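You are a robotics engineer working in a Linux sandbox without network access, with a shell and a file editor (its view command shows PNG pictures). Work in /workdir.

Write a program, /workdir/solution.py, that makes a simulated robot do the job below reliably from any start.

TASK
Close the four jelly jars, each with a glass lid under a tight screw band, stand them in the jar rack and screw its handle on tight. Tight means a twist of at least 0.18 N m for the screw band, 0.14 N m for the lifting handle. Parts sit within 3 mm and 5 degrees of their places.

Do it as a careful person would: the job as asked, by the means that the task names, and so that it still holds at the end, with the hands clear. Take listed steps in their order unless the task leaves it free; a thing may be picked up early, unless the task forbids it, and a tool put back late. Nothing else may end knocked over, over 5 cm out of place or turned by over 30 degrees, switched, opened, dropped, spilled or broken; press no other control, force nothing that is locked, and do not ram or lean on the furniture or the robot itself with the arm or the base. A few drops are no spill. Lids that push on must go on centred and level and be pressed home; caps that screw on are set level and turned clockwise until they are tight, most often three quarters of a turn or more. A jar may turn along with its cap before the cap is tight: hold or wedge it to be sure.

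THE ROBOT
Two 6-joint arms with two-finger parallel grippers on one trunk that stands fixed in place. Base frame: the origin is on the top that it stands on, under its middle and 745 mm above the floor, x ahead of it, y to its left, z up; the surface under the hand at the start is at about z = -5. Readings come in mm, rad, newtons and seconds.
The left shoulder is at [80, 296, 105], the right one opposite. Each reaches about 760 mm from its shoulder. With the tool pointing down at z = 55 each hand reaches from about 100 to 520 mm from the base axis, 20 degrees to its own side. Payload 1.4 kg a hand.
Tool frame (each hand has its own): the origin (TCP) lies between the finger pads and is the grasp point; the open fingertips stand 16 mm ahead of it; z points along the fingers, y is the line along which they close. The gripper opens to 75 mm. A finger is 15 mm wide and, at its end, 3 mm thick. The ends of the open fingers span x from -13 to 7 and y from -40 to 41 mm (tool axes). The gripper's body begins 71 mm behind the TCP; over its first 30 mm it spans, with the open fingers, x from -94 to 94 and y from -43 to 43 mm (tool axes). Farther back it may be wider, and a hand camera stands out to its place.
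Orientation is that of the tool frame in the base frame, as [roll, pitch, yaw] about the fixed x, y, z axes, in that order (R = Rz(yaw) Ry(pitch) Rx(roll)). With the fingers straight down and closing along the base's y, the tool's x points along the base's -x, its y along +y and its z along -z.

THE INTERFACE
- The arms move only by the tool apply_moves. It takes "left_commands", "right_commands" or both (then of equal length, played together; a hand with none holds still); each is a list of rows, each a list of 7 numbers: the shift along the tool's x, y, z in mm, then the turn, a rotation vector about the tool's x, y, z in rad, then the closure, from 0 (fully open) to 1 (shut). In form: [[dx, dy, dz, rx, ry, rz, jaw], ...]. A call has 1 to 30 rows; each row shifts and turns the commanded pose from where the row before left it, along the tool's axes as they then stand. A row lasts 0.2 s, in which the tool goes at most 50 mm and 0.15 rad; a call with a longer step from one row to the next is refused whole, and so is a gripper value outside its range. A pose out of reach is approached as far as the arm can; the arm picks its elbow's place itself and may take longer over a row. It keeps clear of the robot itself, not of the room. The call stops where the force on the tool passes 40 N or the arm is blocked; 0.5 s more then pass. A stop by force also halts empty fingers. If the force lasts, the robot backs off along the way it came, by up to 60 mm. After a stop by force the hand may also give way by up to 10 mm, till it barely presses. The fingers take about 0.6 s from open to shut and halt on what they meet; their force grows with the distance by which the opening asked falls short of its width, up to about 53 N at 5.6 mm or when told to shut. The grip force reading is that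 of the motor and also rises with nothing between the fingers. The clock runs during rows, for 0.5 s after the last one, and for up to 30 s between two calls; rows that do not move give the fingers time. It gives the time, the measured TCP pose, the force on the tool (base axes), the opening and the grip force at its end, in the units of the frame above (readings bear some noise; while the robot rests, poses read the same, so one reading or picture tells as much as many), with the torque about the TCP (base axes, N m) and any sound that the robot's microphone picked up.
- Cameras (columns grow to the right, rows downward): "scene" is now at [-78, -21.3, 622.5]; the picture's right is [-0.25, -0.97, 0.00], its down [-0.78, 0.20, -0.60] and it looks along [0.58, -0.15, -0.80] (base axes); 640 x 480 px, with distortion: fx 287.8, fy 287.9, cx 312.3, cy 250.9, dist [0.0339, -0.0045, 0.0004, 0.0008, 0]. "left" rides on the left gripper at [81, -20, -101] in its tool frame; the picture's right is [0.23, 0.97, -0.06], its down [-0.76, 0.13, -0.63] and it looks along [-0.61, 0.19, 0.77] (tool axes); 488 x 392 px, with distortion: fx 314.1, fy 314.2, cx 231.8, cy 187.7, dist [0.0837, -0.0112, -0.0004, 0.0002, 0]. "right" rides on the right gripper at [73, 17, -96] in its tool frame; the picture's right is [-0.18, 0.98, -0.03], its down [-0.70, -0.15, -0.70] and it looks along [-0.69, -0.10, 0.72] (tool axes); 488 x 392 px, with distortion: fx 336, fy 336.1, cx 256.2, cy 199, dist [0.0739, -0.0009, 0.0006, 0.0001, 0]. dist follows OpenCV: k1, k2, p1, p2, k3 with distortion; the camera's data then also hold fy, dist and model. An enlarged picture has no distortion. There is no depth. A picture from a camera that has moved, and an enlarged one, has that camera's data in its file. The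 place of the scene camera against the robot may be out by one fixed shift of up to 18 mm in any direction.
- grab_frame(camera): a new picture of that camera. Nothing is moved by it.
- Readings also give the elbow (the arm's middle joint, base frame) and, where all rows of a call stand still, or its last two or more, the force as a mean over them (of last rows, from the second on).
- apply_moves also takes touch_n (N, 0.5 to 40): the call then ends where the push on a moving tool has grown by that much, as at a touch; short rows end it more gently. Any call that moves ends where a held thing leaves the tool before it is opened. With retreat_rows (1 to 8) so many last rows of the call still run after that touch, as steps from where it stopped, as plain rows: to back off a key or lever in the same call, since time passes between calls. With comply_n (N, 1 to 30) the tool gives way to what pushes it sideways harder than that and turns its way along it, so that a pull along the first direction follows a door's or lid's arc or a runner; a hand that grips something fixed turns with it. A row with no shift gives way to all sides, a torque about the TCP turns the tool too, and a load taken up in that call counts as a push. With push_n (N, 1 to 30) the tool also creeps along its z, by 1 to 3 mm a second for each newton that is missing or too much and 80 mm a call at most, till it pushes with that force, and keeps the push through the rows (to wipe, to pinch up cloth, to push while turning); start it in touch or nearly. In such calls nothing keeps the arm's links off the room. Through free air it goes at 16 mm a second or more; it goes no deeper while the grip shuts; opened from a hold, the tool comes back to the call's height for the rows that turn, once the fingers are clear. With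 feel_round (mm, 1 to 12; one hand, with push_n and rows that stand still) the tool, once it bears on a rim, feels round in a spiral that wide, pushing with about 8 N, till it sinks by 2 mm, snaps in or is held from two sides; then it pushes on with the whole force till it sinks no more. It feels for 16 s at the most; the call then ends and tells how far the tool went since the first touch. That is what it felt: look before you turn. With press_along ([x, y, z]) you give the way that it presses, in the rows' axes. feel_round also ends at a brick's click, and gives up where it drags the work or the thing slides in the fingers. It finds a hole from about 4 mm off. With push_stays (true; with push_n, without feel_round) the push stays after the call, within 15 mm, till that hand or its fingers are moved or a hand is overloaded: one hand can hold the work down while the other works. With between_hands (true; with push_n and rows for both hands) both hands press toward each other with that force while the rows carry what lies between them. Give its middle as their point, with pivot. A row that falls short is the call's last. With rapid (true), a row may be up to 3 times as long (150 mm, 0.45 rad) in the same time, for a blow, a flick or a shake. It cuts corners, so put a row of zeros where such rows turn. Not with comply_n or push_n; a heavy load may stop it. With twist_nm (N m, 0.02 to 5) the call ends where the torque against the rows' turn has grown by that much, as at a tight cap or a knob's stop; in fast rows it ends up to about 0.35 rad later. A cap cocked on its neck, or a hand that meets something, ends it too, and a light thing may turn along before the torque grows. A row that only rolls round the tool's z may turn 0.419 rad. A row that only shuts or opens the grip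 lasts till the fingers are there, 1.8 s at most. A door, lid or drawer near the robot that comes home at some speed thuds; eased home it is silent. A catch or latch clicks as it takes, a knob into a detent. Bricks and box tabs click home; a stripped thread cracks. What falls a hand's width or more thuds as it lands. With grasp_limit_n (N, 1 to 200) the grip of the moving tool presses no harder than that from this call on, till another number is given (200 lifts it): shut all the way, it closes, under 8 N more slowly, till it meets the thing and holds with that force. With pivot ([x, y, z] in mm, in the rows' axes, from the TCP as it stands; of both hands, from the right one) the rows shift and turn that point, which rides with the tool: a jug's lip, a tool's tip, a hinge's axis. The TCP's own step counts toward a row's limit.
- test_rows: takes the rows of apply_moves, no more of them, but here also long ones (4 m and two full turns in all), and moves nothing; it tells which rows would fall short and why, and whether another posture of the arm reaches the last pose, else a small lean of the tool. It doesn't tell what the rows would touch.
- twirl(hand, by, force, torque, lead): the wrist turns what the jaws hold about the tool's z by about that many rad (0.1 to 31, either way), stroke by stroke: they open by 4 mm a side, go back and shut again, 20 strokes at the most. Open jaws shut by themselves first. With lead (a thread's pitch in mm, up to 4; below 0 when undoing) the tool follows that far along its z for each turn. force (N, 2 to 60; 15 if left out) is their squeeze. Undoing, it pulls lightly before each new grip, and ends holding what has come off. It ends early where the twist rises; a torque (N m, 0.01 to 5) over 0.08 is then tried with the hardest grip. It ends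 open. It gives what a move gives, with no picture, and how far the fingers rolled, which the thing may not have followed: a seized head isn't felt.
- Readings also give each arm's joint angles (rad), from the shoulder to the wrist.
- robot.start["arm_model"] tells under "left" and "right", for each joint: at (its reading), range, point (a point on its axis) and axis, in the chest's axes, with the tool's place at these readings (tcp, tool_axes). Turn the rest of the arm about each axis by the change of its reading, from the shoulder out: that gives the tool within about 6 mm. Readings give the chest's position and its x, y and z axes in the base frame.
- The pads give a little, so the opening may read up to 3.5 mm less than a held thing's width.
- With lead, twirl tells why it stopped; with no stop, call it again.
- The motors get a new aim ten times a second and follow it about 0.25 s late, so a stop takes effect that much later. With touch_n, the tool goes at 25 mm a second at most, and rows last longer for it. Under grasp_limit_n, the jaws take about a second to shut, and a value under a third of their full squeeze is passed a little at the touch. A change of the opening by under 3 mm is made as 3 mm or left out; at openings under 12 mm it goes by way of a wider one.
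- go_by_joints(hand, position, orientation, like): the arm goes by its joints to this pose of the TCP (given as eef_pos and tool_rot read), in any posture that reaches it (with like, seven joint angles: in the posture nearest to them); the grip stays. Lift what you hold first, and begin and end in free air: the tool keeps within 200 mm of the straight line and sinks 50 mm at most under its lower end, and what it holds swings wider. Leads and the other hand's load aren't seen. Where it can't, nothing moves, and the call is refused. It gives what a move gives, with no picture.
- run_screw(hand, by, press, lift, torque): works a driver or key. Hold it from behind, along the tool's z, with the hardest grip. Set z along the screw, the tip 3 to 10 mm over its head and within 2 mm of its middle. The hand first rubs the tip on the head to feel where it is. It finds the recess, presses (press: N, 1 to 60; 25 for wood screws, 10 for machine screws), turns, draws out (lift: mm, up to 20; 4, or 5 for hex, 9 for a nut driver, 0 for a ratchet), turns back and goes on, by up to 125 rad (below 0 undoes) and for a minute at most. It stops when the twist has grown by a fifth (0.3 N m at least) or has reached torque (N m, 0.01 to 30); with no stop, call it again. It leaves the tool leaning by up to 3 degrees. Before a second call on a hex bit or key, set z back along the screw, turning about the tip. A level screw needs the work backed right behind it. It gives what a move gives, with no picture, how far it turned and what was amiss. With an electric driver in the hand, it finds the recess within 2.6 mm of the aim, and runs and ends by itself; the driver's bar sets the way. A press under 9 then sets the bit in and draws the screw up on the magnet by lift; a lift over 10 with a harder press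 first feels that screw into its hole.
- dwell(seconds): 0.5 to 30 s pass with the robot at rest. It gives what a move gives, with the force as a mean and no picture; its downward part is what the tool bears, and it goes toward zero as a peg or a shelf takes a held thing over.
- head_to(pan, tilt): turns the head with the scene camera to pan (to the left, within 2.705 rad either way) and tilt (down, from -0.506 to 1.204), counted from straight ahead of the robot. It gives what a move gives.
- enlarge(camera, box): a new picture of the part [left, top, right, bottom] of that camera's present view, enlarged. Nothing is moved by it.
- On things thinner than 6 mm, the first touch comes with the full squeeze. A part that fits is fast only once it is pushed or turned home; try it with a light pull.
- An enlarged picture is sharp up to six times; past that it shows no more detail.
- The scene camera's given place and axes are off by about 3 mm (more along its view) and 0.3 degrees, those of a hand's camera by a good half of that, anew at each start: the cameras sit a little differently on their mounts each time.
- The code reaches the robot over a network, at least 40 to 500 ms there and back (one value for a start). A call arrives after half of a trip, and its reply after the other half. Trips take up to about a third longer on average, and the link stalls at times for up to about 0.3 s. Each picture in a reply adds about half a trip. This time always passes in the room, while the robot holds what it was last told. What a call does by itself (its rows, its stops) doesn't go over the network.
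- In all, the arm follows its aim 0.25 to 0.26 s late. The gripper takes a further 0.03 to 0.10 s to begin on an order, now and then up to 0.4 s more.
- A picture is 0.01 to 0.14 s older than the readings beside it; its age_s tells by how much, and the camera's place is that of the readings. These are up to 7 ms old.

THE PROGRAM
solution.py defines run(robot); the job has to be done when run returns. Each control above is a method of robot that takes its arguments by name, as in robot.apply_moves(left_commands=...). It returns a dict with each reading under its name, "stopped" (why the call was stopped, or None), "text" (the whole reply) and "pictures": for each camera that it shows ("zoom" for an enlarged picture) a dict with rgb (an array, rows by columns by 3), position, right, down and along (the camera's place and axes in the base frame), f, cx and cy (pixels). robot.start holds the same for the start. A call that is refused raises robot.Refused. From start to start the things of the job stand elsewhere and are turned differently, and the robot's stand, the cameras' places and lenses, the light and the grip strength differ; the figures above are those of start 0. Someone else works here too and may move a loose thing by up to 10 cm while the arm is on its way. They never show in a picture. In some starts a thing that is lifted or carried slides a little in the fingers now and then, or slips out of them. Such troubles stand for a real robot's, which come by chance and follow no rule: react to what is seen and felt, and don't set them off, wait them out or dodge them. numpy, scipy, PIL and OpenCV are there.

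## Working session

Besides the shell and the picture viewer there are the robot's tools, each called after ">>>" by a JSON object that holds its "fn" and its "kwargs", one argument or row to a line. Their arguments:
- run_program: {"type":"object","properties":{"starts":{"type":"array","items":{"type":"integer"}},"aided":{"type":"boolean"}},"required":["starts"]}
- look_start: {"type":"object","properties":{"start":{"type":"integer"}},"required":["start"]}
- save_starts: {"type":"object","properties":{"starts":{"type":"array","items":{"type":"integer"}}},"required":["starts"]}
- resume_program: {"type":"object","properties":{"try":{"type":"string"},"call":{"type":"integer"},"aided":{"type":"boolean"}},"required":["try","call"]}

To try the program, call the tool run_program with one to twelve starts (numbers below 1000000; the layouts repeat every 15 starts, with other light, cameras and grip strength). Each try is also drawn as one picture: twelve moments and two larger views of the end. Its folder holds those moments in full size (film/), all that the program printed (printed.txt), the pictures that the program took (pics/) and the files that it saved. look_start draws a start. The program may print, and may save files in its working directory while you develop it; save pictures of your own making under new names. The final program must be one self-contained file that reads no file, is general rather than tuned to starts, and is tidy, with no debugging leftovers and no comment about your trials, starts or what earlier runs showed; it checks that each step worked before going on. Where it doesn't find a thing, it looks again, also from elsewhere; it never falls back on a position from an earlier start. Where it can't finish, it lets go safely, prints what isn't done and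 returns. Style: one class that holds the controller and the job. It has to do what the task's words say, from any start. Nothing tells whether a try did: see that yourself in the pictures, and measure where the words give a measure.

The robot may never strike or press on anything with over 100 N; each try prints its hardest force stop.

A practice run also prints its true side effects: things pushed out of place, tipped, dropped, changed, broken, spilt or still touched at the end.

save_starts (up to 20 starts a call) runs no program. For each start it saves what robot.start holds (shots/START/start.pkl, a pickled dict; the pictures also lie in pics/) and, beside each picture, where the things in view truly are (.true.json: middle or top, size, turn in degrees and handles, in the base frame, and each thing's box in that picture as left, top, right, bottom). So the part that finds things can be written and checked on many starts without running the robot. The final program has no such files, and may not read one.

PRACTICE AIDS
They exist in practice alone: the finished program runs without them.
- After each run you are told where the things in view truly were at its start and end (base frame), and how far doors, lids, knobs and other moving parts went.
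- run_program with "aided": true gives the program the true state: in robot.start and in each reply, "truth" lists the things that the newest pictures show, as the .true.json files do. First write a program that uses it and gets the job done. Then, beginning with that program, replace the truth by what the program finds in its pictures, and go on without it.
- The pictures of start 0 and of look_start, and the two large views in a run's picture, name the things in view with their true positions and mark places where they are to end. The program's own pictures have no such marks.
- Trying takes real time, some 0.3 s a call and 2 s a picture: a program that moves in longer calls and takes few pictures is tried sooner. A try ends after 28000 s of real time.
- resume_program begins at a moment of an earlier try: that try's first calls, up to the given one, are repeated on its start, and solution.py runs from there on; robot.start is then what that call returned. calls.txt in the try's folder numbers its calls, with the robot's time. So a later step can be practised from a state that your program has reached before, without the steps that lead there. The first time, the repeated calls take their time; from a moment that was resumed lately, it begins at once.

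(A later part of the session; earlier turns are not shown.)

```bash
cd /workdir && cat dev/50_carry.py dev/20_plan.py
```

```text
    # ---------------------------------------------------------------- picking and placing

    def grips(self, thing, tilts=0.0):
        """Poses of the tool in a thing's frame, tilted about the line of the pads."""
        by_band = thing.kind == "jar" and thing.stage >= THREADED and self.upright(thing)
        height, ahead = (thing.height - 11, 2) if by_band else GRIPS[thing.kind]
        fingertip_dip = np.copysign(5 * np.sin(tilts), np.cos(tilts)) * (thing.kind in COVERS)
        return shift(z=height + fingertip_dip) @ turn(Y, -tilts) @ DOWN @ shift(z=-ahead)

    def backed(self, thing, poses):
        """World poses of the tool from which open fingers no longer reach a thing that they held."""
        if thing.kind == "jar":
            return poses @ shift(z=-np.where(poses[..., Z, 3] < JAR_SHOULDER, thing.height - 16, 36))
        return poses @ shift(z=-18 if self.on_rack(thing) else -36)

    def vantage(self, arm, pose, points, **scene):
        """A pose near the given one, and turned the same, from which a hand's camera sees these points best."""
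        view = self.place_camera(self.lenses[arm.name], arm)
        tool = view.pose @ inv(arm.mount)
        visible = self.hand_outline(view, arm, tool)
        if arm.load:
            self.blank(view, visible, moved(tool @ arm.load_pose, self.hull(arm.load)))
        visible = cv2.erode(visible, np.ones((25, 25)), borderType=cv2.BORDER_CONSTANT, borderValue=0)
        offsets = np.mgrid[-100:101:20, -100:101:20, 0:61:20].reshape(3, -1).T
        poses = shift_to(offsets) @ pose
        _, seen = self.seen_share(view, visible, visible, self.project(view, moved(tool @ inv(poses), points)))
        costs = self.strain(arm, poses[:, None], 25 * (1 - seen) + norm(offsets, axis=1) / 20, grazing=False, **scene)
        return poses[np.argmin(costs)] if np.isfinite(costs.min()) else pose

    def locate(self, arm, thing, near):
        """Go to a pose near the given one, measure from there where a thing rests, and check its surroundings."""
        self.travel(arm, self.vantage(arm, near, moved(thing.pose, self.hull(thing)[::7])))
        pose, score = self.measure(arm, thing, thing.pose)
        thing.lost = score < GOOD_FIT - 0.05
        thing.pose = pose = thing.pose if thing.lost else pose
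        if not self.take_stock(self.look(arm)) or thing.lost or thing.pose is not pose:
            raise RuntimeError(f"a {thing.kind} or something near it isn't where it was")

    @staticmethod
    def holds(arm, thing):
        """Whether the opening of the fingers is that of a square hold on the thing."""
        return np.abs(np.subtract(WIDTHS[thing.kind], arm.width)).min() < 3

    def grasp(self, arm, thing, force=200):
        self.set_fingers(arm, 0, force)
        if not self.holds(arm, thing):
            self.set_fingers(arm, FULL_OPENING)
            raise RuntimeError(f"the {arm.name} hand missed a {thing.kind}")

    def take_hold(self, arm, thing, grip):
        self.focus = thing
        self.park(self.other(arm))
        self.locate(arm, thing, self.backed(thing, thing.pose @ grip))
        self.travel(arm, self.backed(thing, thing.pose @ grip), margin=10)
        self.settle(arm, thing.pose @ grip, 0.8)
        self.grasp(arm, thing, SQUEEZE)

    def rise(self, arm, height):
        """Raise the tool, pitched outward only as far as the wrist's range makes necessary."""
        for joints in self.withdrawn(arm, self.joints(arm), [height], [0], np.linspace(0, 0.21, 8))[:1]:
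            self.straight(arm, self.links(arm, joints)[-1], 0.25)

    def lift(self, arm, thing):
        """Raise a thing that the fingers have shut on."""
        held = inv(self.tool(arm)) @ thing.pose
        arm.load, arm.load_pose = thing, shift(y=-(held @ shift(z=norm(origin(held))))[Y, 3]) @ held
        self.rise(arm, LIFT)

    def see_at_hand(self, arm, thing, guess):
        """Pose against the tool of a thing at its fingers, from a guess at that, and how well its model fits."""
        middle = origin(self.tool(arm) @ guess @ shift(z=thing.height / 2))
        view = self.look(arm, middle, np.hypot(thing.radius, thing.height / 2) + 8)
        tool = view.pose @ inv(arm.mount)
        edges = [(moved(guess, body), mix) for body, mix in self.edges(thing, thing.pose)]
        visible = self.hand_outline(view, arm, tool)
        found, score = self.fit(view, edges, tool, (3, 1, 0.5, 0.3, 0.2, 0.3), 3, visible)
        for reach in (3, 8):
            slid, slid_score = self.fit(view, edges, tool, (4, 1 if arm.load else 4, 4, 0.7, 5, 0.7), reach, visible)
            if slid_score > score + 0.04:
                found, score = slid, slid_score
        return inv(tool) @ found @ guess if score > FAIR_FIT else guess, score

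    def see_load(self, arm):
        """Measure where the load is against the tool; returns how well its model fits."""
        arm.load_pose, score = self.see_at_hand(arm, arm.load, arm.load_pose)
        return score

    def check_load(self, arm):
        if self.see_load(arm) <= FAIR_FIT:
            raise RuntimeError(f"a {arm.load.kind} has slipped in the {arm.name} hand")

    def press(self, arm, depth):
        """Lower the load till it bears on something, by at least that depth if it can; returns its pose."""
        down = [float(value) for value in -self.tool(arm)[Z, :3]]
        self.send(arm, np.zeros((min(5 + int(depth / 1.3), 30), 6)), push_n=5, press_along=down)
        self.accept_pose(arm)
        return self.tool(arm) @ arm.load_pose

    def aim(self, arm, goal, jar):
        """Measure the load, and the jar or else the rack that it goes on; returns the corrected goal."""
        near = shift(z=SEATS[arm.load.kind][1] + LIFT) @ goal @ inv(arm.load_pose)
        if jar:
            self.locate(arm, jar, near)
            correction = shift(*(origin(jar.pose @ shift(z=jar.height)) - origin(goal))[:2])
        else:
            correction = self.sight_rack(arm, near)
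        self.check_load(arm)
        return correction @ goal

    def seat(self, arm, goal, jar=None):
        """Lower the load into its place on a jar or else on the rack; while it lands on a rim, try again close by."""
        (_, rim, slack), heights = SEATS[arm.load.kind], []
        for offset in SEAT_OFFSETS[:9 if jar else None]:
            if jar or not heights:
                goal = self.aim(arm, goal, jar)
                above = shift(z=rim + 6) @ goal
                self.travel(arm, above @ inv(arm.load_pose), margin=10)
            self.settle(arm, shift_to(offset) @ above @ inv(arm.load_pose))
            heights.append(self.press(arm, rim + 6)[Z, 3])
            level = self.see_load(arm) > GOOD_FIT and (self.tool(arm) @ arm.load_pose)[Z, Z] > np.cos(8 * DEG)
            if level and heights[-1] < max(goal[Z, 3] + slack, np.median(heights) - 0.55 * rim):
                return
            self.straight(arm, shift(z=above[Z, 3] - heights[-1]) @ self.tool(arm), 0.25)
            if not level:
                break
        raise RuntimeError(f"a {arm.load.kind} doesn't go down into its place")

    def let_go(self, arm, thing):
        if arm.load:
            pose = self.tool(arm) @ arm.load_pose
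            thing.pose = levelled(pose, pose[Z, 3]) if pose[Z, Z] > 0.9 else pose
        arm.load = None
        self.set_fingers(arm, FULL_OPENING)
        self.straight(arm, self.backed(thing, self.tool(arm)))

    def pick_costs(self, arm, thing, poses, grips):
        """How awkward it is to pick a thing at each of these poses with each of these grips."""
        picks = poses[..., None, :, :] @ grips
        stages = np.stack([picks, self.backed(thing, picks), shift(z=LIFT) @ picks], -3)
        return self.strain(arm, stages, ignore=[thing], width=FULL_OPENING)

    def put_costs(self, arm, thing, goals, grips, costs, rim=0.0, onto=None):
        """How awkward it is to put a thing at each of these poses with each of these grips."""
        puts = goals[:, None] @ grips
        stages = np.stack([puts, self.backed(thing, puts), shift(z=rim + LIFT) @ puts], -3)
        return self.strain(arm, stages, costs, ignore=[thing, onto], width=FULL_OPENING)

    def plan_carry(self, things, tilts, goals, costs=0.0, arms=None, **place):
        """The easiest way for either arm to take one of these things to one of the goals, or None."""
        plans = []
        for arm, thing in itertools.product(arms or self.arms, things):
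            spins = HEADINGS[::1 if thing.kind != "handle" else 6 if self.upright(thing) else 12]
            grips = self.grips(thing, tilts)
            picks = self.pick_costs(arm, thing, thing.pose @ spins, grips)
            hides_nut = (thing.kind == "handle") * np.abs(spins[:, X, Y, None])
            picks += 6 * hides_nut + self.random.uniform(0, 3 * thing.failures, picks.shape)
            slants = np.arcsin(np.sin(tilts)) * (abs(thing.pose[Z, Z]) > 0.9)
            extra = picks.min(0) + (slants / (18 * DEG)) ** 2 + np.reshape(costs, (-1, 1))
            puts = self.put_costs(arm, thing, goals, grips, extra + thing.failures, **place)
            goal, grip = np.unravel_index(np.argmin(puts), puts.shape)
            if np.isfinite(puts[goal, grip]):
                spin = spins[np.argmin(picks[:, grip])]
                plans.append(SimpleNamespace(cost=puts[goal, grip], arm=arm, thing=thing, spin=spin,
                                             grip=spin @ grips[grip], goal=goals[goal] @ inv(spin)))
        return min(plans, key=lambda plan: plan.cost, default=None)

    def pick(self, plan):
        self.take_hold(plan.arm, plan.thing, plan.grip)
        self.lift(plan.arm, plan.thing)

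    def free_spots(self, thing, arm):
        """Upright poses on bare table in every heading, with costs that favour room and an arm's easy reach."""
        places = CELLS[::3, ::3][self.on_table[::3, ::3]]
        cylinders = self.obstacles([thing])
        gaps = apart(places[:, None], cylinders) - cylinders[:, 2] - thing.radius
        reach, way = apart(places, self.base(arm)), apart(places, origin(thing.pose))
        costs = (((np.maximum(100 - gaps, 0) / 30) ** 2).max(1) + np.maximum(170 - places[:, X], 0) / 10
                 + (np.maximum(np.abs(reach - 265) - 65, 0) / 15) ** 2 + way / 150)
        free = np.flatnonzero(gaps.min(1) > 25)
        best = free[np.union1d(np.argsort(costs[free])[:50], np.argsort((costs + way / 25)[free])[:20])]
        return (shift_to(places[best])[:, None] @ HEADINGS[::2]).reshape(-1, 4, 4), np.repeat(costs[best], 12)

    def set_down(self, arm, goal):
        self.travel(arm, shift(z=LIFT) @ goal @ inv(arm.load_pose))
        self.see_load(arm)
        self.straight(arm, shift(z=8) @ goal @ inv(arm.load_pose))
        if self.press(arm, 12)[Z, 3] > goal[Z, 3] + 12 + 5 * arm.load.failures:
            raise RuntimeError(f"something is in the way under a {arm.load.kind}")
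        self.let_go(arm, arm.load)

    def put_aside(self, arm, receiver):
        """Set the load down as it was picked up, if possible within an arm's easy reach."""
        thing = arm.load
        goals, costs = self.free_spots(thing, receiver)
        goals = (goals[:, None] @ self.rest(thing, thing.pose) @ HEADINGS[::12]).reshape(-1, 4, 4)
        costs = self.put_costs(arm, thing, goals, inv(arm.load_pose)[None], np.repeat(costs, 2)[:, None])
        if np.isinf(costs.min()):
            raise RuntimeError(f"there is no room for a {thing.kind}")
        self.set_down(arm, goals[np.argmin(costs)])

    def carry(self, plan):
        self.pick(plan)
        self.set_down(plan.arm, plan.goal)
        plan.thing.moves += 1

    def make_room(self, thing):
        """Move a neighbour away from a thing, or else narrow the fence's margin near it and take a closer look."""
        place = self.middle(thing)
        for other in sorted(self.known(), key=lambda other: apart(self.middle(other), place))[1:4]:
            if self.upright(other) and not self.on_rack(other) and apart(self.middle(other), place) < 170:
                spots, costs = self.free_spots(other, self.nearest_arm(other.pose))
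                costs += np.maximum(220 - apart(origin(spots), place), 0) / 4
                if plan := self.plan_carry([other], CARRY_TILTS, spots, costs):
                    self.carry(plan)
                    return
        self.clutter[(apart(self.clutter, place) < 200) & (self.clutter[:, 2] <= FENCE_MARGIN), 2] *= 0.65
        thing.lost = True
        self.look_over(place)
        raise RuntimeError(f"no hand gets at a {thing.kind}")

    def relocate(self, things, tilts, goals, costs):
        """Move one of these things to one of the goals, or else make room for that."""
        if plan := self.plan_carry(things, tilts, goals, costs):
            self.carry(plan)
        else:
            self.make_room(things[0])

    def bring(self, things, receiver):
        """Move one of these like things into an arm's easy reach."""
        nearest = min(things, key=lambda thing: apart(origin(thing.pose), self.base(receiver)))
        self.relocate(things, CARRY_TILTS, *self.free_spots(nearest, receiver))

    def stand_up(self, thing, receiver):
        """Stand up a thing that doesn't stand, or else lay it on its side where that can be done next."""
        spots, costs = self.free_spots(thing, receiver)
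        tips = np.array([0, -7, 7, -14, 14]) * DEG
        standing = spots[:, None] @ shift(z=12 * np.abs(np.sin(tips))) @ turn(Y, tips)
        lying = spots[:, None] @ self.rest(thing, turn(Y, np.pi / 2)) @ HEADINGS[::12]
        raising = self.grips(thing, np.array([-60, -54, -45, 45, 64, 68]) * DEG)
        later = np.minimum(self.pick_costs(receiver, thing, lying, raising).min((1, 2)), 25) + 8 * (1 + thing.moves)
        costs = np.column_stack([costs[:, None] + (tips / (8 * DEG)) ** 2, costs + later, costs + later])
        self.relocate([thing], RAISING_TILTS, np.hstack([standing, lying]).reshape(-1, 4, 4), costs.ravel())

    def turn_over(self, cover):
        """Right an upturned lid or band: one hand holds it out on edge and the other takes it by its top."""
        arm = self.nearest_arm(cover.pose)
        taker = self.other(arm)
        x, y, z = self.random.uniform((170, -120, 80), (380, 120, 270), (8000, 3)).T
        swing, slope, spin = self.random.uniform(-1, 1, (3, len(z))) * [[0.3], [0.4], [np.pi]]
        poses = shift(x, y, z) @ turn(Z, swing - taker.side * np.pi / 2) @ turn(Y, np.pi / 2 + slope) @ turn(Z, spin)
        reaches = turn(Z, np.pi / 2) @ self.grips(cover) @ shift(z=[-35, cover.kind == "lid"])
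        offered = self.joint_room(arm, self.angles(arm, poses @ self.grips(cover, np.pi))) > 0.25
        costs = self.strain(taker, poses[:, None] @ reaches, np.where(offered, z / 60, np.inf), grazing=False)
        easy = np.isfinite(costs)
        plan = easy.any() and self.plan_carry([cover], np.pi + CARRY_TILTS[:9], poses[easy], costs[easy], [arm])
        if not plan:
            self.make_room(cover)
            return
        self.pick(plan)
        self.travel(arm, plan.goal @ inv(arm.load_pose))
        pose = self.tool(arm) @ arm.load_pose @ plan.spin
        self.travel(taker, pose @ reaches[0])
        seen, _ = self.see_at_hand(taker, cover, inv(self.tool(taker)) @ pose)
        self.settle(taker, self.tool(taker) @ seen @ reaches[1], 1.2)
        self.grasp(taker, cover, SQUEEZE)
        taker.load, taker.load_pose, arm.load = cover, inv(reaches[1]), None
        cover.pose = levelled(cover.pose, 0.0)
        self.let_go(arm, cover)
        self.park(arm)
        self.put_aside(taker, taker)

    # ---------------------------------------------------------------- keeping clear

    @staticmethod
    def hand_spheres(arm, width):
        """Rows of x, y, z and radius that fill the hand, in the tool frame; the fingers come first."""
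        finger = [(3, 2, 12, 4), (2, 4, 0, 6), (-11, 4, -2, 5), (1, 6, -15, 7), (-23, 6, -16, 7), (0, 9, -32, 9),
                  (-18, 9, -32, 9), (-36, 9, -32, 9), (-3, 11, -56, 12), (-30, 11, -56, 12), (-54, 11, -56, 12)]
        spheres = [(x, side * (width / 2 + y), z, r) for x, y, z, r in finger for side in (-1, 1)]
        spheres += [(x, y, -88, 22) for x in (-75, -44, -13) for y in (-23, 23)]
        spheres += [(-44, 0, -130, 38), (-44, 0, -167, 42)]
        camera = origin(arm.mount) + (8, 0, -11)
        return np.array(spheres + [(*camera, 20), (20, camera[Y] / 2, -115, 13), (50, camera[Y], -115, 13)])

    @staticmethod
    def thing_spheres(thing):
        """Rows of x, y, z and radius that fill a thing, in its own frame."""
        if thing.kind == "handle":
            return np.array([(0, 0, 10, 14), (0, -22, 34, 9), (0, 0, 34, 9), (0, 22, 34, 9)], float)
        size = min(thing.height / 2, 13)
        rings = [circle(thing.radius - size + 1, z, 6) for z in {size, thing.height / 2, thing.height - size}]
        return np.insert(np.concatenate(rings), 3, size, axis=1)

    def spheres(self, arm, joints, width=None, load=None):
        """World centres and radii of spheres that fill load, hand and arm, and how many may graze the table."""
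        upper, fore, wrist, tool = self.links(arm, joints)
        hand = self.hand_spheres(arm, arm.width if width is None else width)
        thing, held = load or (arm.load, arm.load_pose)
        grazing = 16
        if thing:
            carried = self.thing_spheres(thing)
            hand = np.vstack([np.column_stack([moved(held, carried[:, :3]), carried[:, 3]]), hand])
            grazing += len(carried)
        parts = [(tool, hand), (wrist, np.array([(-42, 0, 0, 38), (-25, 0, -40, 42), (0, 0, -74, 45)])),
                 (fore, np.array([(-60, 0, z, 42) for z in (40, 95, 145, 195)])),
                 (upper, np.array([(0, 0, 205, 42), (0, 0, 264, 52)]))]
        centres = np.concatenate([moved(frame, rows[:, :3]) for frame, rows in parts], -2)
        return centres, np.concatenate([rows[:, 3] for _, rows in parts]), grazing

    def fixtures(self):
        """Upright cylinders, as rows of x, y, radius and top, round the head's pole and the arms' feet."""
        middle = (self.base(self.arms[0]) + self.base(self.arms[1]))[:2] / 2 - (60, 0)
        rows = [(*(middle - (22, 0)), 34, 320), (*middle, 58, 48)]
        for arm in self.arms:
            x, y, _ = self.base(arm)
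            rows += [(x + 5, y, 55, 160)] + [(x + dx, y + dy, 26, 22) for dx in (-24, 9) for dy in (-88, -52, 52, 88)]
        return rows

    def obstacles(self, ignore=()):
        """Upright cylinders, as rows of x, y, radius and top, round everything where it was last seen."""
        rows = self.fixtures()
        for thing in self.known() + self.missing():
            if thing.pose is not None and not any(thing is other for other in ignore):
                x, y, z = self.middle(thing)
                standing = abs(thing.pose[Z, Z]) > 0.9
                radius = thing.radius if standing else np.hypot(thing.radius, thing.height / 2)
                rows.append((x, y, radius, z + thing.height / 2 if standing else 2 * z))
        x, y, _ = origin(self.rack)
        rows += [(x, y, PLATE_RADIUS, PLATE_TOP + RING_HEIGHT), (x, y, 7, POST_TOP)]
        return np.vstack([rows, self.clutter])

    def clearance(self, arm, joints, ignore=(), width=None, load=None, others_joints=PARKED, grazing=True):
        """Least distance from load, hand and arm to anything else, for each row of joint angles."""
        centres, radii, low = self.spheres(arm, joints, width, load)
        cylinders = self.obstacles(ignore)
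        aside = np.hypot(centres[..., None, X] - cylinders[:, 0], centres[..., None, Y] - cylinders[:, 1])
        aside, above = aside - cylinders[:, 2], centres[..., None, Z] - cylinders[:, 3]
        gaps = np.where((aside > 0) & (above > 0), np.hypot(aside, above), np.maximum(aside, above))
        gaps -= radii[:, None]
        gaps[..., :len(self.fixtures())] *= 0.6  # the robot keeps a wider margin from its own body
        unseen = max((thing.height + 5 for thing in self.missing() if not (arm.load or thing.searches)), default=0)
        table = centres[..., Z] - unseen - radii
        table += 25 * (grazing & (np.arange(len(radii)) < low) & (table > -0.4 * radii))
        other_centres, other_radii, _ = self.spheres(self.other(arm), others_joints)
        distances, nearest = cKDTree(other_centres).query(centres, k=6)
        return np.min([gaps.min(-1), table, (distances - other_radii[nearest]).min(-1) - radii], axis=(0, -1))

    def strain(self, arm, poses, costs=0.0, **scene):
        """Add to the costs of candidates how awkward each is; its poses lie along the last axis of the stack.
        Those that are impossible, or among many far from the best, get inf."""
        joints = self.solve(arm, poses).reshape(-1, poses.shape[-3], 6)
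        wrist = ((joints[..., 4] - np.pi / 2) ** 2 + 0.25 * joints[..., 5] ** 2).mean(-1)
        room = self.joint_room(arm, joints).min(-1)
        cramped = (np.maximum(0.14 - room, 0) / 0.05) ** 2 + np.maximum(0.045 - room, 0) / 0.003
        for refused in arm.refused:
            cramped += np.maximum(200 - norm((joints - refused) * LEVERS, axis=-1).min(-1), 0) / 6
        least = np.broadcast_to(costs, poses.shape[:-3]).ravel() + wrist + cramped
        order = np.argsort(least)[:np.isfinite(least).sum()]
        totals = np.full(len(least), np.inf)
        for batch in np.split(order, range(400, len(order), 400)):
            if not len(batch) or least[batch[0]] > totals.min():
                break
            gap = self.clearance(arm, joints[batch], **scene).min(-1)
            totals[batch] = least[batch] + np.where(gap > 1, (np.maximum(22 - gap, 0) / 6) ** 2, np.inf)
        return totals.reshape(poses.shape[:-3])

    def withdrawn(self, arm, joints, ups, backs, pitches):
        """Joint angles, where there are any, of a pose that is raised, drawn back and pitched outward."""
        pose = self.links(arm, joints)[-1]
        plane = shift_to(origin(pose)) @ turn(Z, arm.side * joints[0])
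        up, back, pitch = np.array(list(itertools.product(ups, backs, pitches))).T
        found = self.solve(arm, plane @ shift(-back, 0, up) @ turn(Y, -pitch) @ inv(plane) @ pose)
        return found[np.isfinite(found[:, 0])]

    def waypoints(self, arm, joints):
        """Joint angles to pass through on the way to or from the given ones, which come first."""
        raised = self.withdrawn(arm, joints, (0, 30, 60, 100, 150, 220), (0, 60, 150), (0, 0.2, 0.4, 0.7))
        backed = self.solve(arm, self.links(arm, joints)[-1] @ shift(z=[-40, -80]))
        may_spill = arm.load and arm.load.kind == "jar" and arm.load.stage < THREADED and self.upright(arm.load)
        folded = [] if may_spill else [np.append(joints[0], PARKED[1:])]
        return np.vstack([joints, raised, backed[np.isfinite(backed[:, 0])], *folded])

    def travel(self, arm, goal, margin=25.0):
        """Go to joint angles or a pose by a short way that keeps clear of everything."""
        goal = self.angles(arm, goal) if goal.ndim == 2 else goal
        if self.joint_room(arm, goal) < 0:
            raise RuntimeError(f"a pose is out of the {arm.name} arm's reach")
        self.accept_pose(arm)
        start = self.joints(arm)
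        scene = dict(others_joints=self.joints(self.other(arm)), grazing=False)
        ends = np.array([start, goal])
        end_gaps, end_points = self.clearance(arm, ends, **scene), origin(self.links(arm, ends)[-1])

        def crowding(first, last):
            path = np.linspace(first, last, int(norm((last - first) * LEVERS) / 20) + 2)
            gaps = self.clearance(arm, path, **scene)
            from_ends = norm(origin(self.links(arm, path)[-1])[:, None] - end_points, axis=-1)
            from_ends = np.maximum(from_ends - 40 * arm.hemmed_in, 0)
            escape = np.minimum(0.4 * from_ends, np.maximum(-end_gaps, 0))
            wanted = np.minimum(margin, (end_gaps + escape + 0.2 * from_ends).min(-1))
            if (gaps < np.minimum(wanted - 3, wanted / 2)).any():
                return np.inf
            return 4 * np.maximum(wanted - gaps, 0).max() ** 2

        def tipping(joints):
            if not arm.load:
                return np.zeros(len(joints))
            return 3000 * (1 - (self.links(arm, joints)[-1] @ arm.load_pose)[:, Z, Z]) * (arm.load.kind == "jar")

        outs, ins = self.waypoints(arm, start), self.waypoints(arm, goal)
        lengths = ((norm((outs - start) * LEVERS, axis=1) + tipping(outs))[:, None]
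                   + norm((outs[:, None] - ins) * LEVERS, axis=2) * 0.9
                   + norm((ins - goal) * LEVERS, axis=1) + tipping(ins))
        just_refused = any(norm((refused - start) * LEVERS) < 30 for refused in arm.refused[-1:])
        out_costs, in_costs, best, way = {}, {}, np.inf, None
        for i, j in zip(*np.unravel_index(np.argsort(lengths, axis=None), lengths.shape)):
            if lengths[i, j] >= best:
                break
            if i not in out_costs:
                out_costs[i] = crowding(start, outs[i])
            if j not in in_costs:
                in_costs[j] = crowding(ins[j], goal)
            cost = lengths[i, j] + out_costs[i] + in_costs[j]
            if cost < best and (cost := cost + crowding(outs[i], ins[j])) < best:
                rows = self.through(arm, [start] + [outs[i]] * int(i > 0) + [ins[j]] * int(j > 0) + [goal])
                if just_refused and not self.robot_allows(arm, rows):
                    out_costs[i] = np.inf
                else:
                    best, way = cost, rows
        arm.hemmed_in = arm.hemmed_in + 1 if way is None else 0
        if way is None:
            raise RuntimeError(f"there is no free way for the {arm.name} arm")
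        self.play(arm, way)
```

```bash
cd /workdir && cat dev/40_find.py dev/45_fit.py
```

```text
    # ---------------------------------------------------------------- finding things

    @staticmethod
    def middle(thing):
        return origin(thing.pose @ shift(z=thing.height / 2))

    @staticmethod
    def upright(thing):
        return thing.pose[Z, Z] > 0.9

    @staticmethod
    def rest(thing, pose):
        """The way of resting on the table that is most like a pose."""
        return min(RESTS[thing.kind], key=lambda rest: abs(rest[Z, Z] - pose[Z, Z]))

    @staticmethod
    def on_rack(thing):
        return thing.stage >= (THREADED if thing.kind == "handle" else RACKED)

    def known(self, kind=None):
        """The things, of one kind or all, that are neither lost nor in a hand."""
        return [thing for thing in self.things if kind in (None, thing.kind) and not thing.lost
                and not any(thing is arm.load for arm in self.arms)]

    def missing(self):
        return [thing for thing in self.things if thing.lost]

    def blank(self, view, mask, points, margin=0.0):
        """Strike the outline of a convex body out of a mask."""
        depths = moved(inv(view.pose), points)[:, Z]
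        if (depths > 10).sum() > 2:
            pixels = np.clip(self.project(view, points[depths > 10]), -9000, 9000)
            outline = cv2.convexHull(pixels.round().astype(np.int32))
            cv2.fillConvexPoly(mask, outline, 0)
            cv2.polylines(mask, [outline], True, 0, 1 + int(2 * margin * view.focal[0] / max(depths.mean(), 80)))

    def hand_outline(self, view, arm, tool):
        """A mask that is 0 where a hand at that pose is in the way."""
        mask = np.ones(view.rgb.shape[:2], np.float32)
        for side in (-1, 1):
            finger = [(x, side * (arm.width / 2 + y), z) for xs, ys, z in FINGER_SECTIONS for x in xs for y in ys]
            self.blank(view, mask, moved(tool, finger))
        self.blank(view, mask, moved(tool, list(itertools.product((-95, 10), (-62, 62), (-100, -58)))))
        return mask

    def unhidden(self, view, point=None):
        """A mask that is 0 where the robot shows, or only those parts of it that may be in front of a point."""
        mask, eye = np.minimum(*(self.hand_outline(view, arm, self.tool(arm)) for arm in self.arms)), origin(view.pose)
        point = np.full(3, np.inf) if point is None else point
        for x, y, radius, top in self.fixtures():
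            if apart((x, y), eye) - radius < apart(point, eye):
                self.blank(view, mask, rims((radius, 0), (radius, top)) + (x, y, 0))
        for arm in self.arms:
            centres, radii, _ = self.spheres(arm, self.joints(arm), load=(None, None))
            upper = np.vstack([self.base(arm) + (15, 0, 0) + 42 * BALL, centres[-1] + 46 * BALL])
            parts = [centre + 1.15 * radius * BALL for centre, radius in zip(centres, radii)
                     if radius >= 20 and norm(centre - eye) > 170]
            for part in [upper] + parts:
                if norm(part - eye, axis=1).min() < norm(point - eye):
                    self.blank(view, mask, part)
        return mask

    def colours(self, view):
        """Masks of the table and of grey, pale, gold and red things, judged against the table's green."""
        logs = self.log_colours(view)
        name = view.arm.name if view.arm else "scene"
        if name not in self.table_colours:
            greenness = logs[..., 1] - np.maximum(logs[..., 0], logs @ np.float32([0.5, 0, 0.5]))
            self.table_colours[name] = np.median(logs[greenness > np.percentile(greenness, 80)], axis=0)
        logs = logs - self.table_colours[name]
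        red, blue, light = logs[..., 0] - logs[..., 1], logs[..., 2] - logs[..., 1], logs.mean(2)
        glare = (view.rgb[..., 1] > 248) & (light < 0.25)
        tinted = (0.6 * red + 0.4 * blue > 0.085) & ~glare
        masks = {"table": ~tinted & (np.abs(red - blue) < 0.3) & (light > (-1.2 if view.arm else -0.55)),
                 "grey": tinted & (red < 0.48) & (blue > -0.08),
                 "red": red > np.clip(0.5 - 0.4 * blue, 0.5, 0.72)}
        masks["gold"] = (blue < -0.2) & (red - blue > 0.42) & ~masks["red"]
        masks["pale"] = masks["grey"] & (light > -0.5)
        return {key: mask.astype(np.float32) for key, mask in masks.items()}

    def seen_share(self, view, mask, visible, pixels):
        """For each set of pixels, the share of its visible ones that lie on the mask, and the share visible."""
        inside = ((pixels >= 0) & (pixels <= view.size - 1)).all(-1)
        columns, rows = np.moveaxis(np.clip(pixels.round(), 0, view.size - 1).astype(int), -1, 0)
        weights = visible[rows, columns] * inside
        return (mask[rows, columns] * weights).sum(-1) / np.maximum(weights.sum(-1), 1), weights.mean(-1)

    def table_map(self, views, colour, height=0.0):
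        """For each cell of the table, the share of views that show that colour at that height over it, or NaN."""
        points = CELLS[:, :, None] + (0, 0, height)
        shares, counts = np.sum([self.seen_share(view, self.colours(view)[colour], view.visible,
                                                 self.project(view, points)) for view in views], 0)
        return np.where(counts > 0, shares / np.maximum(counts, 1), np.nan)

    @staticmethod
    def disc(radius):
        ticks = np.arange(-int(radius / CELL), int(radius / CELL) + 1) * CELL
        return (np.hypot(*np.meshgrid(ticks, ticks)) <= radius).astype(np.uint8)

    def roundness(self, inside, outside, radius, gap):
        """For each cell, how well one map fills a disc round it and another a ring that gap farther out."""
        disc, ring = self.disc(radius), self.disc(radius + gap + 2 * CELL) - np.pad(self.disc(radius + gap), 2)
        return (cv2.filter2D(np.nan_to_num(inside, nan=0.5), -1, disc / disc.sum())
                * cv2.filter2D(np.nan_to_num(outside, nan=0.5), -1, ring / ring.sum()))

    def gaze_at_rack(self, guess):
        self.turn_head(np.arctan2(guess[Y, 3], guess[X, 3] + 80) / 2)
        return self.see_rack(self.look(None, origin(guess), 150), guess)

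    def find_rack(self, views, heading=0.0):
        """World pose of the rack's plate as the head's camera sees it, or None."""
        score = self.roundness(self.table_map(views, "grey"), self.table_map(views, "table"), PLATE_RADIUS - 10, 20)
        for _ in range(3):
            place = CELLS[np.unravel_index(np.argmax(score), score.shape)] + (0, 0, PLATE_TOP)
            seen = self.gaze_at_rack(shift_to(place) @ turn(Z, heading))
            if seen is not None:
                return seen
            score[apart(CELLS, place) < 100] = 0
        return None

    def follow_rack(self):
        """See whether the rack has been moved, and if so note its new place and that of all that is on it."""
        seen = self.gaze_at_rack(self.rack)
        if seen is None:
            seen = self.find_rack([self.turn_head(pan) for pan in HEAD_PANS], rotation_vector(self.rack)[Z])
        if seen is None:
            return False
        change, rim = levelled(seen, PLATE_TOP) @ inv(self.rack), moved(self.rack, circle(PLATE_RADIUS))
        if apart(moved(change, rim), rim).max() < 5:
            return False
        self.rack = change @ self.rack
        for thing in filter(self.on_rack, self.things):
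            thing.pose, thing.lost = change @ thing.pose, False
        return True

    def map_table(self, views):
        """Note where the table is seen, and fence off whatever is large and not the table."""
        table = self.table_map(views, "table")
        foreign = (table < 0.22) & (apart(CELLS, origin(self.rack)) > 135)
        large = cv2.morphologyEx(foreign.astype(np.uint8), cv2.MORPH_OPEN, self.disc(65))
        large = cv2.morphologyEx(cv2.dilate(large, self.disc(60)) & foreign, cv2.MORPH_OPEN, self.disc(40))
        large = cv2.dilate(large, self.disc(20)) & foreign
        reach = np.minimum(*(apart(CELLS, self.base(arm)) for arm in self.arms))
        self.searchable = (cv2.erode(large, self.disc(40)) == 0) & (CELLS[..., X] > -60) & (reach < 720)
        closed = cv2.morphologyEx((table >= 0.4).astype(np.uint8), cv2.MORPH_CLOSE, self.disc(70))
        self.on_table = cv2.erode(closed & ~large, self.disc(60)) > 0
        large[(CELLS[..., X] < 150) | (reach < 260)] = 0
        edge = large > cv2.erode(large, self.disc(CELL))
        edge[::8, ::8] |= large[::8, ::8] > 0
        posts = CELLS[edge & (reach < 820)]
        posts = posts[np.unique(posts[:, :2] // 40, axis=0, return_index=True)[1], :2]
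        self.clutter = np.column_stack([posts, np.tile((FENCE_MARGIN, FENCE_HEIGHT), (len(posts), 1))])

    def find_pan(self, views):
        """Fence off the copper pan's rim, which overhangs its foot."""
        copper = self.table_map(views, "red", PAN_HEIGHT) + self.table_map(views, "gold", PAN_HEIGHT)
        score = self.roundness(copper, 1 - copper, PAN_RADIUS, 0) * (CELLS[..., X] > 300)
        if score.max() > 0.4:
            x, y, _ = CELLS[np.unravel_index(np.argmax(score), score.shape)]
            self.clutter = np.vstack([self.clutter, (x, y, PAN_RADIUS + 1.5 * CELL, PAN_HEIGHT + 4)])

    def likely_poses(self, view, masks, visible, thing):
        """A few poses, the best first, at which a patch of the thing's colour and outline stands out."""
        (colour, least), banded = HUES[thing.kind], thing.stage >= THREADED
        patches = masks[colour] + banded * masks["gold"]
        image = 0.3 * patches + 0.7 * (1 - masks["table"])
        bodies = [body[::9] for body, _ in self.edges(thing)]
        solid, depths = (bodies[:1], [0.9, 0.75]) if thing.kind == "band" else (bodies, [0.85, 0.3, 0.65])
        cores = [body.mean(0) + np.resize(depths, (len(body), 1)) * (body - body.mean(0)) for body in solid]
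        outward = circle(1, count=16)[:, :2]
        places = CELLS[self.searchable & (apart(CELLS, origin(self.rack)) > PLATE_RADIUS)]
        near, far = (np.multiply(*self.seen_share(view, patches, visible, self.project(
            view, places[:, None] + (0, 0, thing.height / 2) + BALL * thing.radius * scale))) for scale in (0.7, 2.5))
        chosen = np.flatnonzero(near > min(least / 2, 0.2))
        chosen = chosen[np.argsort((1.5 * far - near)[chosen])[:300]]
        thirds = [(x * CELL / 3, y * CELL / 3, 0) for x in (-1, 0, 1) for y in (-1, 0, 1)]
        places = (places[chosen, None] + thirds).reshape(-1, 3)
        found = []
        may_lie = thing.pose is not None and thing.stage != LIDDED and thing.kind != "lid"
        for rest in RESTS[thing.kind][:1 + may_lie] * (len(places) > 0):
            poses = shift_to(places)[:, None] @ turn(Z, round_angles(1 if abs(rest[Z, Z]) > 0.9 else 20)) @ rest
            poses = poses.reshape(-1, 4, 4)
            pixels = self.project(view, moved(poses, np.vstack(cores)))
            within, seen = self.seen_share(view, image, visible, pixels)
            coloured, _ = self.seen_share(view, patches, visible, pixels[:, :len(cores[0])])
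            good = (within > 0.55) & (seen > 0.6) & (coloured > least * (1 if thing.pose is None else 0.7))
            if banded:
                gold, _ = self.seen_share(view, masks["gold"], visible, self.project(view, moved(poses, cores[1])))
                good, coloured = good & (gold > 0.2), np.minimum(coloured, 0.3 + gold)
            poses, within, coloured, seen = poses[good], within[good], coloured[good], seen[good]
            pixels = self.project(view, moved(poses, np.vstack(bodies)))
            margins = 7 * view.focal[0] / moved(inv(view.pose), origin(poses))[:, Z]
            pixels = np.take_along_axis(pixels, np.argmax(pixels @ outward.T, axis=1)[..., None], axis=1)
            pixels += margins[:, None, None] * outward
            around, seen_around = self.seen_share(view, image, visible, pixels)
            coloured_around, _ = self.seen_share(view, patches, visible, pixels)
            scores = np.maximum(within - around, 0.3 + 0.65 * coloured - 2 * coloured_around)
            scores -= 0.3 * (2 - seen - seen_around)
            for _ in range(3):
                if scores.max(initial=0) > 0.5:
                    found.append((scores.max(), poses[np.argmax(scores)]))
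                    scores[apart(origin(poses), origin(found[-1][1])) < thing.radius] = 0
        return [pose for _, pose in sorted(found, key=lambda item: -item[0])[:4]]

    def identify(self, view, masks, visible, thing):
        """Look for a lost thing in a view.  Loose parts that a jar turns out to have shed count as lost."""
        if self.on_rack(thing) and not view.arm:
            thing.lost = self.measure(None, thing, thing.pose)[1] < GOOD_FIT
        loose = thing.kind == "jar" and thing.stage < (TIGHT if thing.searches else THREADED)
        stages = [OPEN] if thing.kind == "handle" else range(thing.stage, -1, -1) if loose else [thing.stage]
        for stage in stages if thing.lost else []:
            trial = SimpleNamespace(**vars(thing))
            self.set_stage(trial, stage)
            fits = [self.measure(view.arm, trial, guess) for guess in self.likely_poses(view, masks, visible, trial)]
            pose, score = max(fits, key=lambda fit: fit[1], default=(None, 0.0))
            if thing.pose is not None and FAIR_FIT < score < 0.75:
                pose, score = max((pose, score), self.measure(view.arm, trial, pose), key=lambda fit: fit[1])
            if score > GOOD_FIT + 0.2 * (thing.kind == "lid"):
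                self.things += [self.new_thing(kind, pose) for kind in COVERS[stage:thing.stage] if loose]
                self.clutter = self.clutter[apart(self.clutter, origin(pose)) > 75]
                self.set_stage(thing, stage)
                thing.pose, thing.lost, thing.searches = pose, False, 0
                return

    def take_stock(self, view):
        """Note which things a fresh view shows to be gone, and find in it those that are lost.
        Returns whether all that it shows is still where it was."""
        masks, unhidden = self.colours(view), self.clear_sight(view, origin(view.pose) * (1, 1, 0))
        visible = unhidden.copy()

        def gone(points):
            bare, seen = self.seen_share(view, masks["table"], unhidden, self.project(view, points))
            steep = view.pose[Z, 3] > 0.45 * apart(points.mean(0), origin(view.pose))
            return bool(steep and seen > 0.6 and bare > 0.5)

        before = [(thing, origin(thing.pose)) for thing in self.known() if not self.on_rack(thing)]
        for thing, _ in before:
            thing.lost = gone(moved(thing.pose, self.thing_spheres(thing)[:, :3] * (1.15, 1.15, 1)))
        self.blank(view, visible, moved(self.rack, rims((PLATE_RADIUS, 0), (PLATE_RADIUS, 12))), 3)
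        for thing in self.known():
            self.blank(view, visible, moved(thing.pose, self.hull(thing)), 3)
        absent = set()
        for thing in self.missing():
            if (thing.kind, thing.stage) not in absent:
                self.identify(view, masks, visible, thing)
            if thing.lost:
                absent.add((thing.kind, thing.stage))
            else:
                self.blank(view, visible, moved(thing.pose, self.hull(thing)), 3)
        rack_stays = not any(map(gone, moved(self.rack, circle(PLATE_RADIUS - 20)).reshape(6, -1, 3)))
        return rack_stays and not any(thing.lost or apart(origin(thing.pose), place) > 20 for thing, place in before)

    def look_over(self, point):
        """Take stock round a point with the nearer hand's camera; returns the view, or None if there is none."""
        arm = self.nearest_arm(shift_to(point))
        joints, merit = self.viewpoints(arm, point, (250, 480), 25)
        if not len(joints):
            return None
        self.park(self.other(arm))
        self.travel(arm, joints[np.argmax(merit)])
        view = self.look(arm)
        self.take_stock(view)
        return view

    def search(self):
        """Look for the lost things: with the head, then with the hands wherever the head sees no bare table."""
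        views = []
        for pan in HEAD_PANS:
            if not self.missing():
                return
            for arm in self.arms:
                self.park(arm)
            views.append(self.turn_head(pan))
            self.take_stock(views[-1])
        table = self.table_map(views, "table")
        doubt = self.searchable * (CELLS[..., X] > 0) * ~(table > 0.3) * np.where(self.on_table, 1.0, 0.3)
        for _ in range(20):
            for x, y, radius, _ in self.obstacles(self.missing()):
                doubt[apart(CELLS, (x, y)) < radius + CELL] = 0
            room = cv2.filter2D(doubt, -1, self.disc(35) / self.disc(35).sum())
            if not self.missing() or room.max() < 0.1:
                break
            cell = np.unravel_index(np.argmax(room), room.shape)
            doubt[apart(CELLS, CELLS[cell]) < 50] = 0
            if view := self.look_over(CELLS[cell]):
                bare = (self.table_map([view], "table") > 0.3).astype(np.uint8)
                doubt[cv2.erode(bare, self.disc(CELL)) > 0] = 0
        for thing in self.missing():
            thing.searches += 1
        if self.missing():
            raise RuntimeError(f"a {self.missing()[0].kind} is nowhere to be seen")

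    def search_afresh(self):
        """Search more widely, and for all loose things again in case a lost one was taken for another."""
        self.searchable = cv2.dilate(self.searchable.astype(np.uint8), self.disc(20)) > 0
        self.things.sort(key=lambda thing: not thing.lost)
        for thing in self.things:
            thing.lost |= thing.stage == OPEN
        self.search()

    def survey(self):
        """Fold the arms out of the way, find the rack and the loose things, and map the table."""
        early_views = [self.turn_head(pan) for pan in HEAD_PANS[1:]]
        for arm in self.arms:
            start = self.joints(arm)
            self.play(arm, self.through(arm, [start, np.append(start[0], PARKED[1:]), PARKED]))
        for aside in (0, 0.25, -0.25):
            views = [self.turn_head(pan + aside) for pan in HEAD_PANS]
            seen = self.find_rack(views)
            if seen is not None:
                break
        else:
            raise RuntimeError("the rack is nowhere to be seen")
        self.scene_lift = PLATE_TOP - seen[Z, 3]
        self.rack = levelled(seen, PLATE_TOP)
        for view in views + early_views:
            view.pose = shift(z=self.scene_lift) @ view.given
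        self.map_table(views + early_views)
        self.find_pan(views + early_views)
        for pan in HEAD_PANS:
            if self.missing():
                self.take_stock(self.turn_head(pan))

    # ---------------------------------------------------------------- measuring things

    @staticmethod
    def edges(thing, pose=None):
        """A thing's model.  That of a jar includes what is on it, and differs at a lying pose."""
        if thing.kind != "jar":
            return EDGES[thing.kind]
        lying = pose is not None and pose[Z, Z] < 0.9
        if thing.stage == OPEN:
            return EDGES["lying jar" if lying else "jar"]
        top = "lid" if thing.stage == LIDDED else "band"
        parts = [(body + (0, 0, thing.height - SIZES[top][1]), mix) for body, mix in EDGES[top][:2]]
        if lying:
            return EDGES["lying jar"][:2] + parts[:1]
        return [(np.vstack([EDGES["jar"][0][0], parts[0][0]]), None), *parts]

    def hull(self, thing):
        return np.vstack([body for body, _ in self.edges(thing)])

    def outlines(self, view, visible, edges, pose):
        """Visible points on a model's outlines: in its own frame, their outward normals, and their colour mixes."""
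        points, normals, mixes = [], [], []
        for body, mix in edges:
            pixels = self.project(view, moved(pose, body))
            corners = cv2.convexHull(pixels.astype(np.float32), returnPoints=False)[:, 0]
            corners = np.append(corners, corners[0])
            sides = np.diff(pixels[corners], axis=0)
            run = np.concatenate([[0], np.cumsum(norm(sides, axis=1))])
            stations = np.linspace(0, run[-1], STATIONS, endpoint=False)
            points.append(np.transpose([np.interp(stations, run, column) for column in body[corners].T]))
            normals.append(sides[np.searchsorted(run, stations, "right") - 1, ::-1] * (1, -1))
            mixes.append(np.tile(mix or (0, 0, 0), (len(stations), 1)))
        points, normals, mixes = np.vstack(points), np.vstack(normals), np.vstack(mixes)
        shown = self.seen_share(view, visible, visible, self.project(view, moved(pose, points))[:, None])[1] > 0
        return points[shown], normals[shown] / norm(normals[shown], axis=1, keepdims=True), mixes[shown]

    def edge_strength(self, image, pixels, across, mixes):
        """How much the colour changes at pixels (points x trials x 2), over the step across of each point."""
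        change = self.sample(image, pixels - across[:, None]) - self.sample(image, pixels + across[:, None])
        light = change.mean(-1, keepdims=True)
        plain = norm(change - 0.65 * light, axis=-1)
        return np.where(mixes.any(1)[:, None], np.maximum((change * mixes[:, None]).sum(-1), 0) / 2, plain)

    def fit(self, view, edges, guess, spreads, reach, visible):
        """Fit a model's edges to a view.  The guess may be off by reach across the view; spreads are its likely
        errors along and about its own axes.  Returns the pose and the share of the edges that were found."""
        eye, middle = origin(inv(guess) @ view.pose), edges[0][0].mean(0)
        edges = [(body, mix) for body, mix in edges
                 if len(body) > STATIONS or (eye - body.mean(0)) @ (body.mean(0) - middle) > 0]
        per_mm = view.focal[0] / max(moved(inv(view.pose) @ guess, [middle])[0, Z], 30)
        points, normals, mixes = self.outlines(view, visible, edges, guess)
        if len(points) < 25:
            return guess, 0.0
        trials = np.mgrid[-reach:reach + 1, -reach:reach + 1].reshape(2, -1).T
        pixels = self.project(view, moved(guess, points))
        strength = self.edge_strength(self.log_colours(view, 0.5 * per_mm), pixels[:, None] + trials * per_mm,
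                                      normals * 0.7 * per_mm, mixes)
        targets = pixels + trials[np.argmax((strength / (strength + 0.08)).mean(0))] * per_mm
        image, values, sharp = self.log_colours(view, max(0.1 * per_mm, 0.7)), np.zeros(6), slice(None)

        def pose_at(values):
            return guess @ small_move(values * spreads * np.repeat([1, DEG], 3))

        def residuals(values):
            misses = ((self.project(view, moved(pose_at(values), points)) - targets) * normals).sum(1)[sharp] / per_mm
            return np.append(np.tanh(misses / (0.6 * window)) * 1.5 * window + 0.1 * misses, values)

        for window in (2.5, 1.8, 1.2, 0.8, 0.6, 0.6):
            values = least_squares(residuals, values).x
            points, normals, mixes = self.outlines(view, visible, edges, pose_at(values))
            if len(points) < 25:
                return guess, 0.0
            offsets, rows = np.linspace(-2, 2, 41) * window, np.arange(len(points))
            pixels = self.project(view, moved(pose_at(values), points))
            strength = self.edge_strength(image, pixels[:, None] + normals[:, None] * offsets[:, None] * per_mm,
                                          normals * max(0.2 * per_mm, 1), mixes)
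            peaks = (strength[:, 1:-1] >= strength[:, :-2]) & (strength[:, 1:-1] >= strength[:, 2:])
            best = 1 + np.argmax(peaks * (np.sqrt(strength) * np.exp(-0.5 * (offsets / window) ** 2))[:, 1:-1], axis=1)
            sharp = (strength[rows, best] > 0.035) & peaks[rows, best - 1]
            found = offsets[best] + 0.1 * window * self.peak_offset(*(strength[rows, best + k] for k in (-1, 0, 1)))
            targets = pixels + normals * found[:, None] * per_mm
        matched = sharp & (np.abs(found) < max(0.45, 1 / per_mm))
        return pose_at(values), matched.sum() / max(len(matched), 0.6 * STATIONS * len(edges))

    def clear_sight(self, view, point, target=None):
        """A mask that is 0 where the robot, its load or a thing hides the surroundings of a point."""
        visible = self.unhidden(view, point) if target else view.visible.copy()
        placed = [(thing, thing.pose) for thing in self.known()
                  if apart(self.middle(thing), origin(view.pose)) < apart(point, origin(view.pose))]
        placed += [(arm.load, self.tool(arm) @ arm.load_pose) for arm in self.arms if arm.load]
        for thing, pose in placed:
            if thing is not target and pose[Z, 3] + thing.height > point[Z]:
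                for body, _ in self.edges(thing):
                    self.blank(view, visible, moved(pose, body), 1.5)
        return visible

    def looks_right(self, view, red, visible, thing, pose):
        """Whether red shows where it should: not on top of a closed jar, and on a lid's rim only if it is upturned."""
        if thing.kind == "lid":
            upturned = pose[Z, Z] < 0
            rim = self.project(view, moved(pose, circle(18.5, 6 if upturned else thing.height)))
            return (self.seen_share(view, red, visible, rim)[0] > 0.4) == upturned
        mouth = self.project(view, moved(pose, rims((4, 78), (9, 78))))
        jelly, seen = self.seen_share(view, red, visible, mouth)
        return not (thing.kind == "jar" and thing.stage > OPEN and pose[Z, Z] > 0.9 and seen > 0.5 and jelly > 0.7)

    def measure(self, arm, thing, guess, reach=12):
        """Pose of a thing that rests near the guess, from an enlarged picture, and how well its model fits."""
        middle = origin(guess @ shift(z=thing.height / 2))
        view = self.look(arm, middle, np.hypot(thing.radius, thing.height / 2) + reach)
        stand = levelled(guess @ shift_to(self.edges(thing)[0][0].mean(0)), middle[Z])
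        on_stand = inv(stand) @ guess
        edges = [(moved(on_stand, body), mix) for body, mix in self.edges(thing, guess)]
        visible, red = self.clear_sight(view, middle, thing), self.colours(view)["red"]
        has_heading = thing.kind == "handle" or abs(guess[Z, Z]) < 0.9
        if has_heading:
            turns = turn(Z, np.array([0, -14, 14, 173, 187][:3 if guess[Z, Z] > 0.9 else 5]) * DEG)
        else:
            turns = turn(X, round_angles(2 if thing.kind in COVERS else 1))
        lean = 3 if thing.kind == "jar" and thing.lost and thing.pose is not None and not has_heading else 0.4
        fits = [self.fit(view, edges, trial, (8, 8, 3, lean, lean, 10 * has_heading), reach, visible)
                for trial in stand @ turns]
        scores = [score * self.looks_right(view, red, visible, thing, pose @ on_stand) for pose, score in fits]
        pose = fits[np.argmax(scores)][0]
        if not (thing.kind == "handle" and self.on_rack(thing)):
            height = (self.rest(thing, guess) @ inv(on_stand))[Z, 3] + PLATE_TOP * self.on_rack(thing)
            ray = origin(pose) - origin(view.pose)
            pose = shift_to(0.7 * (height - pose[Z, 3]) * ray / ray[Z]) @ pose
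        return pose @ on_stand, max(scores) / (1 - LABEL_SHARE * (thing.kind == "jar" and has_heading))
```

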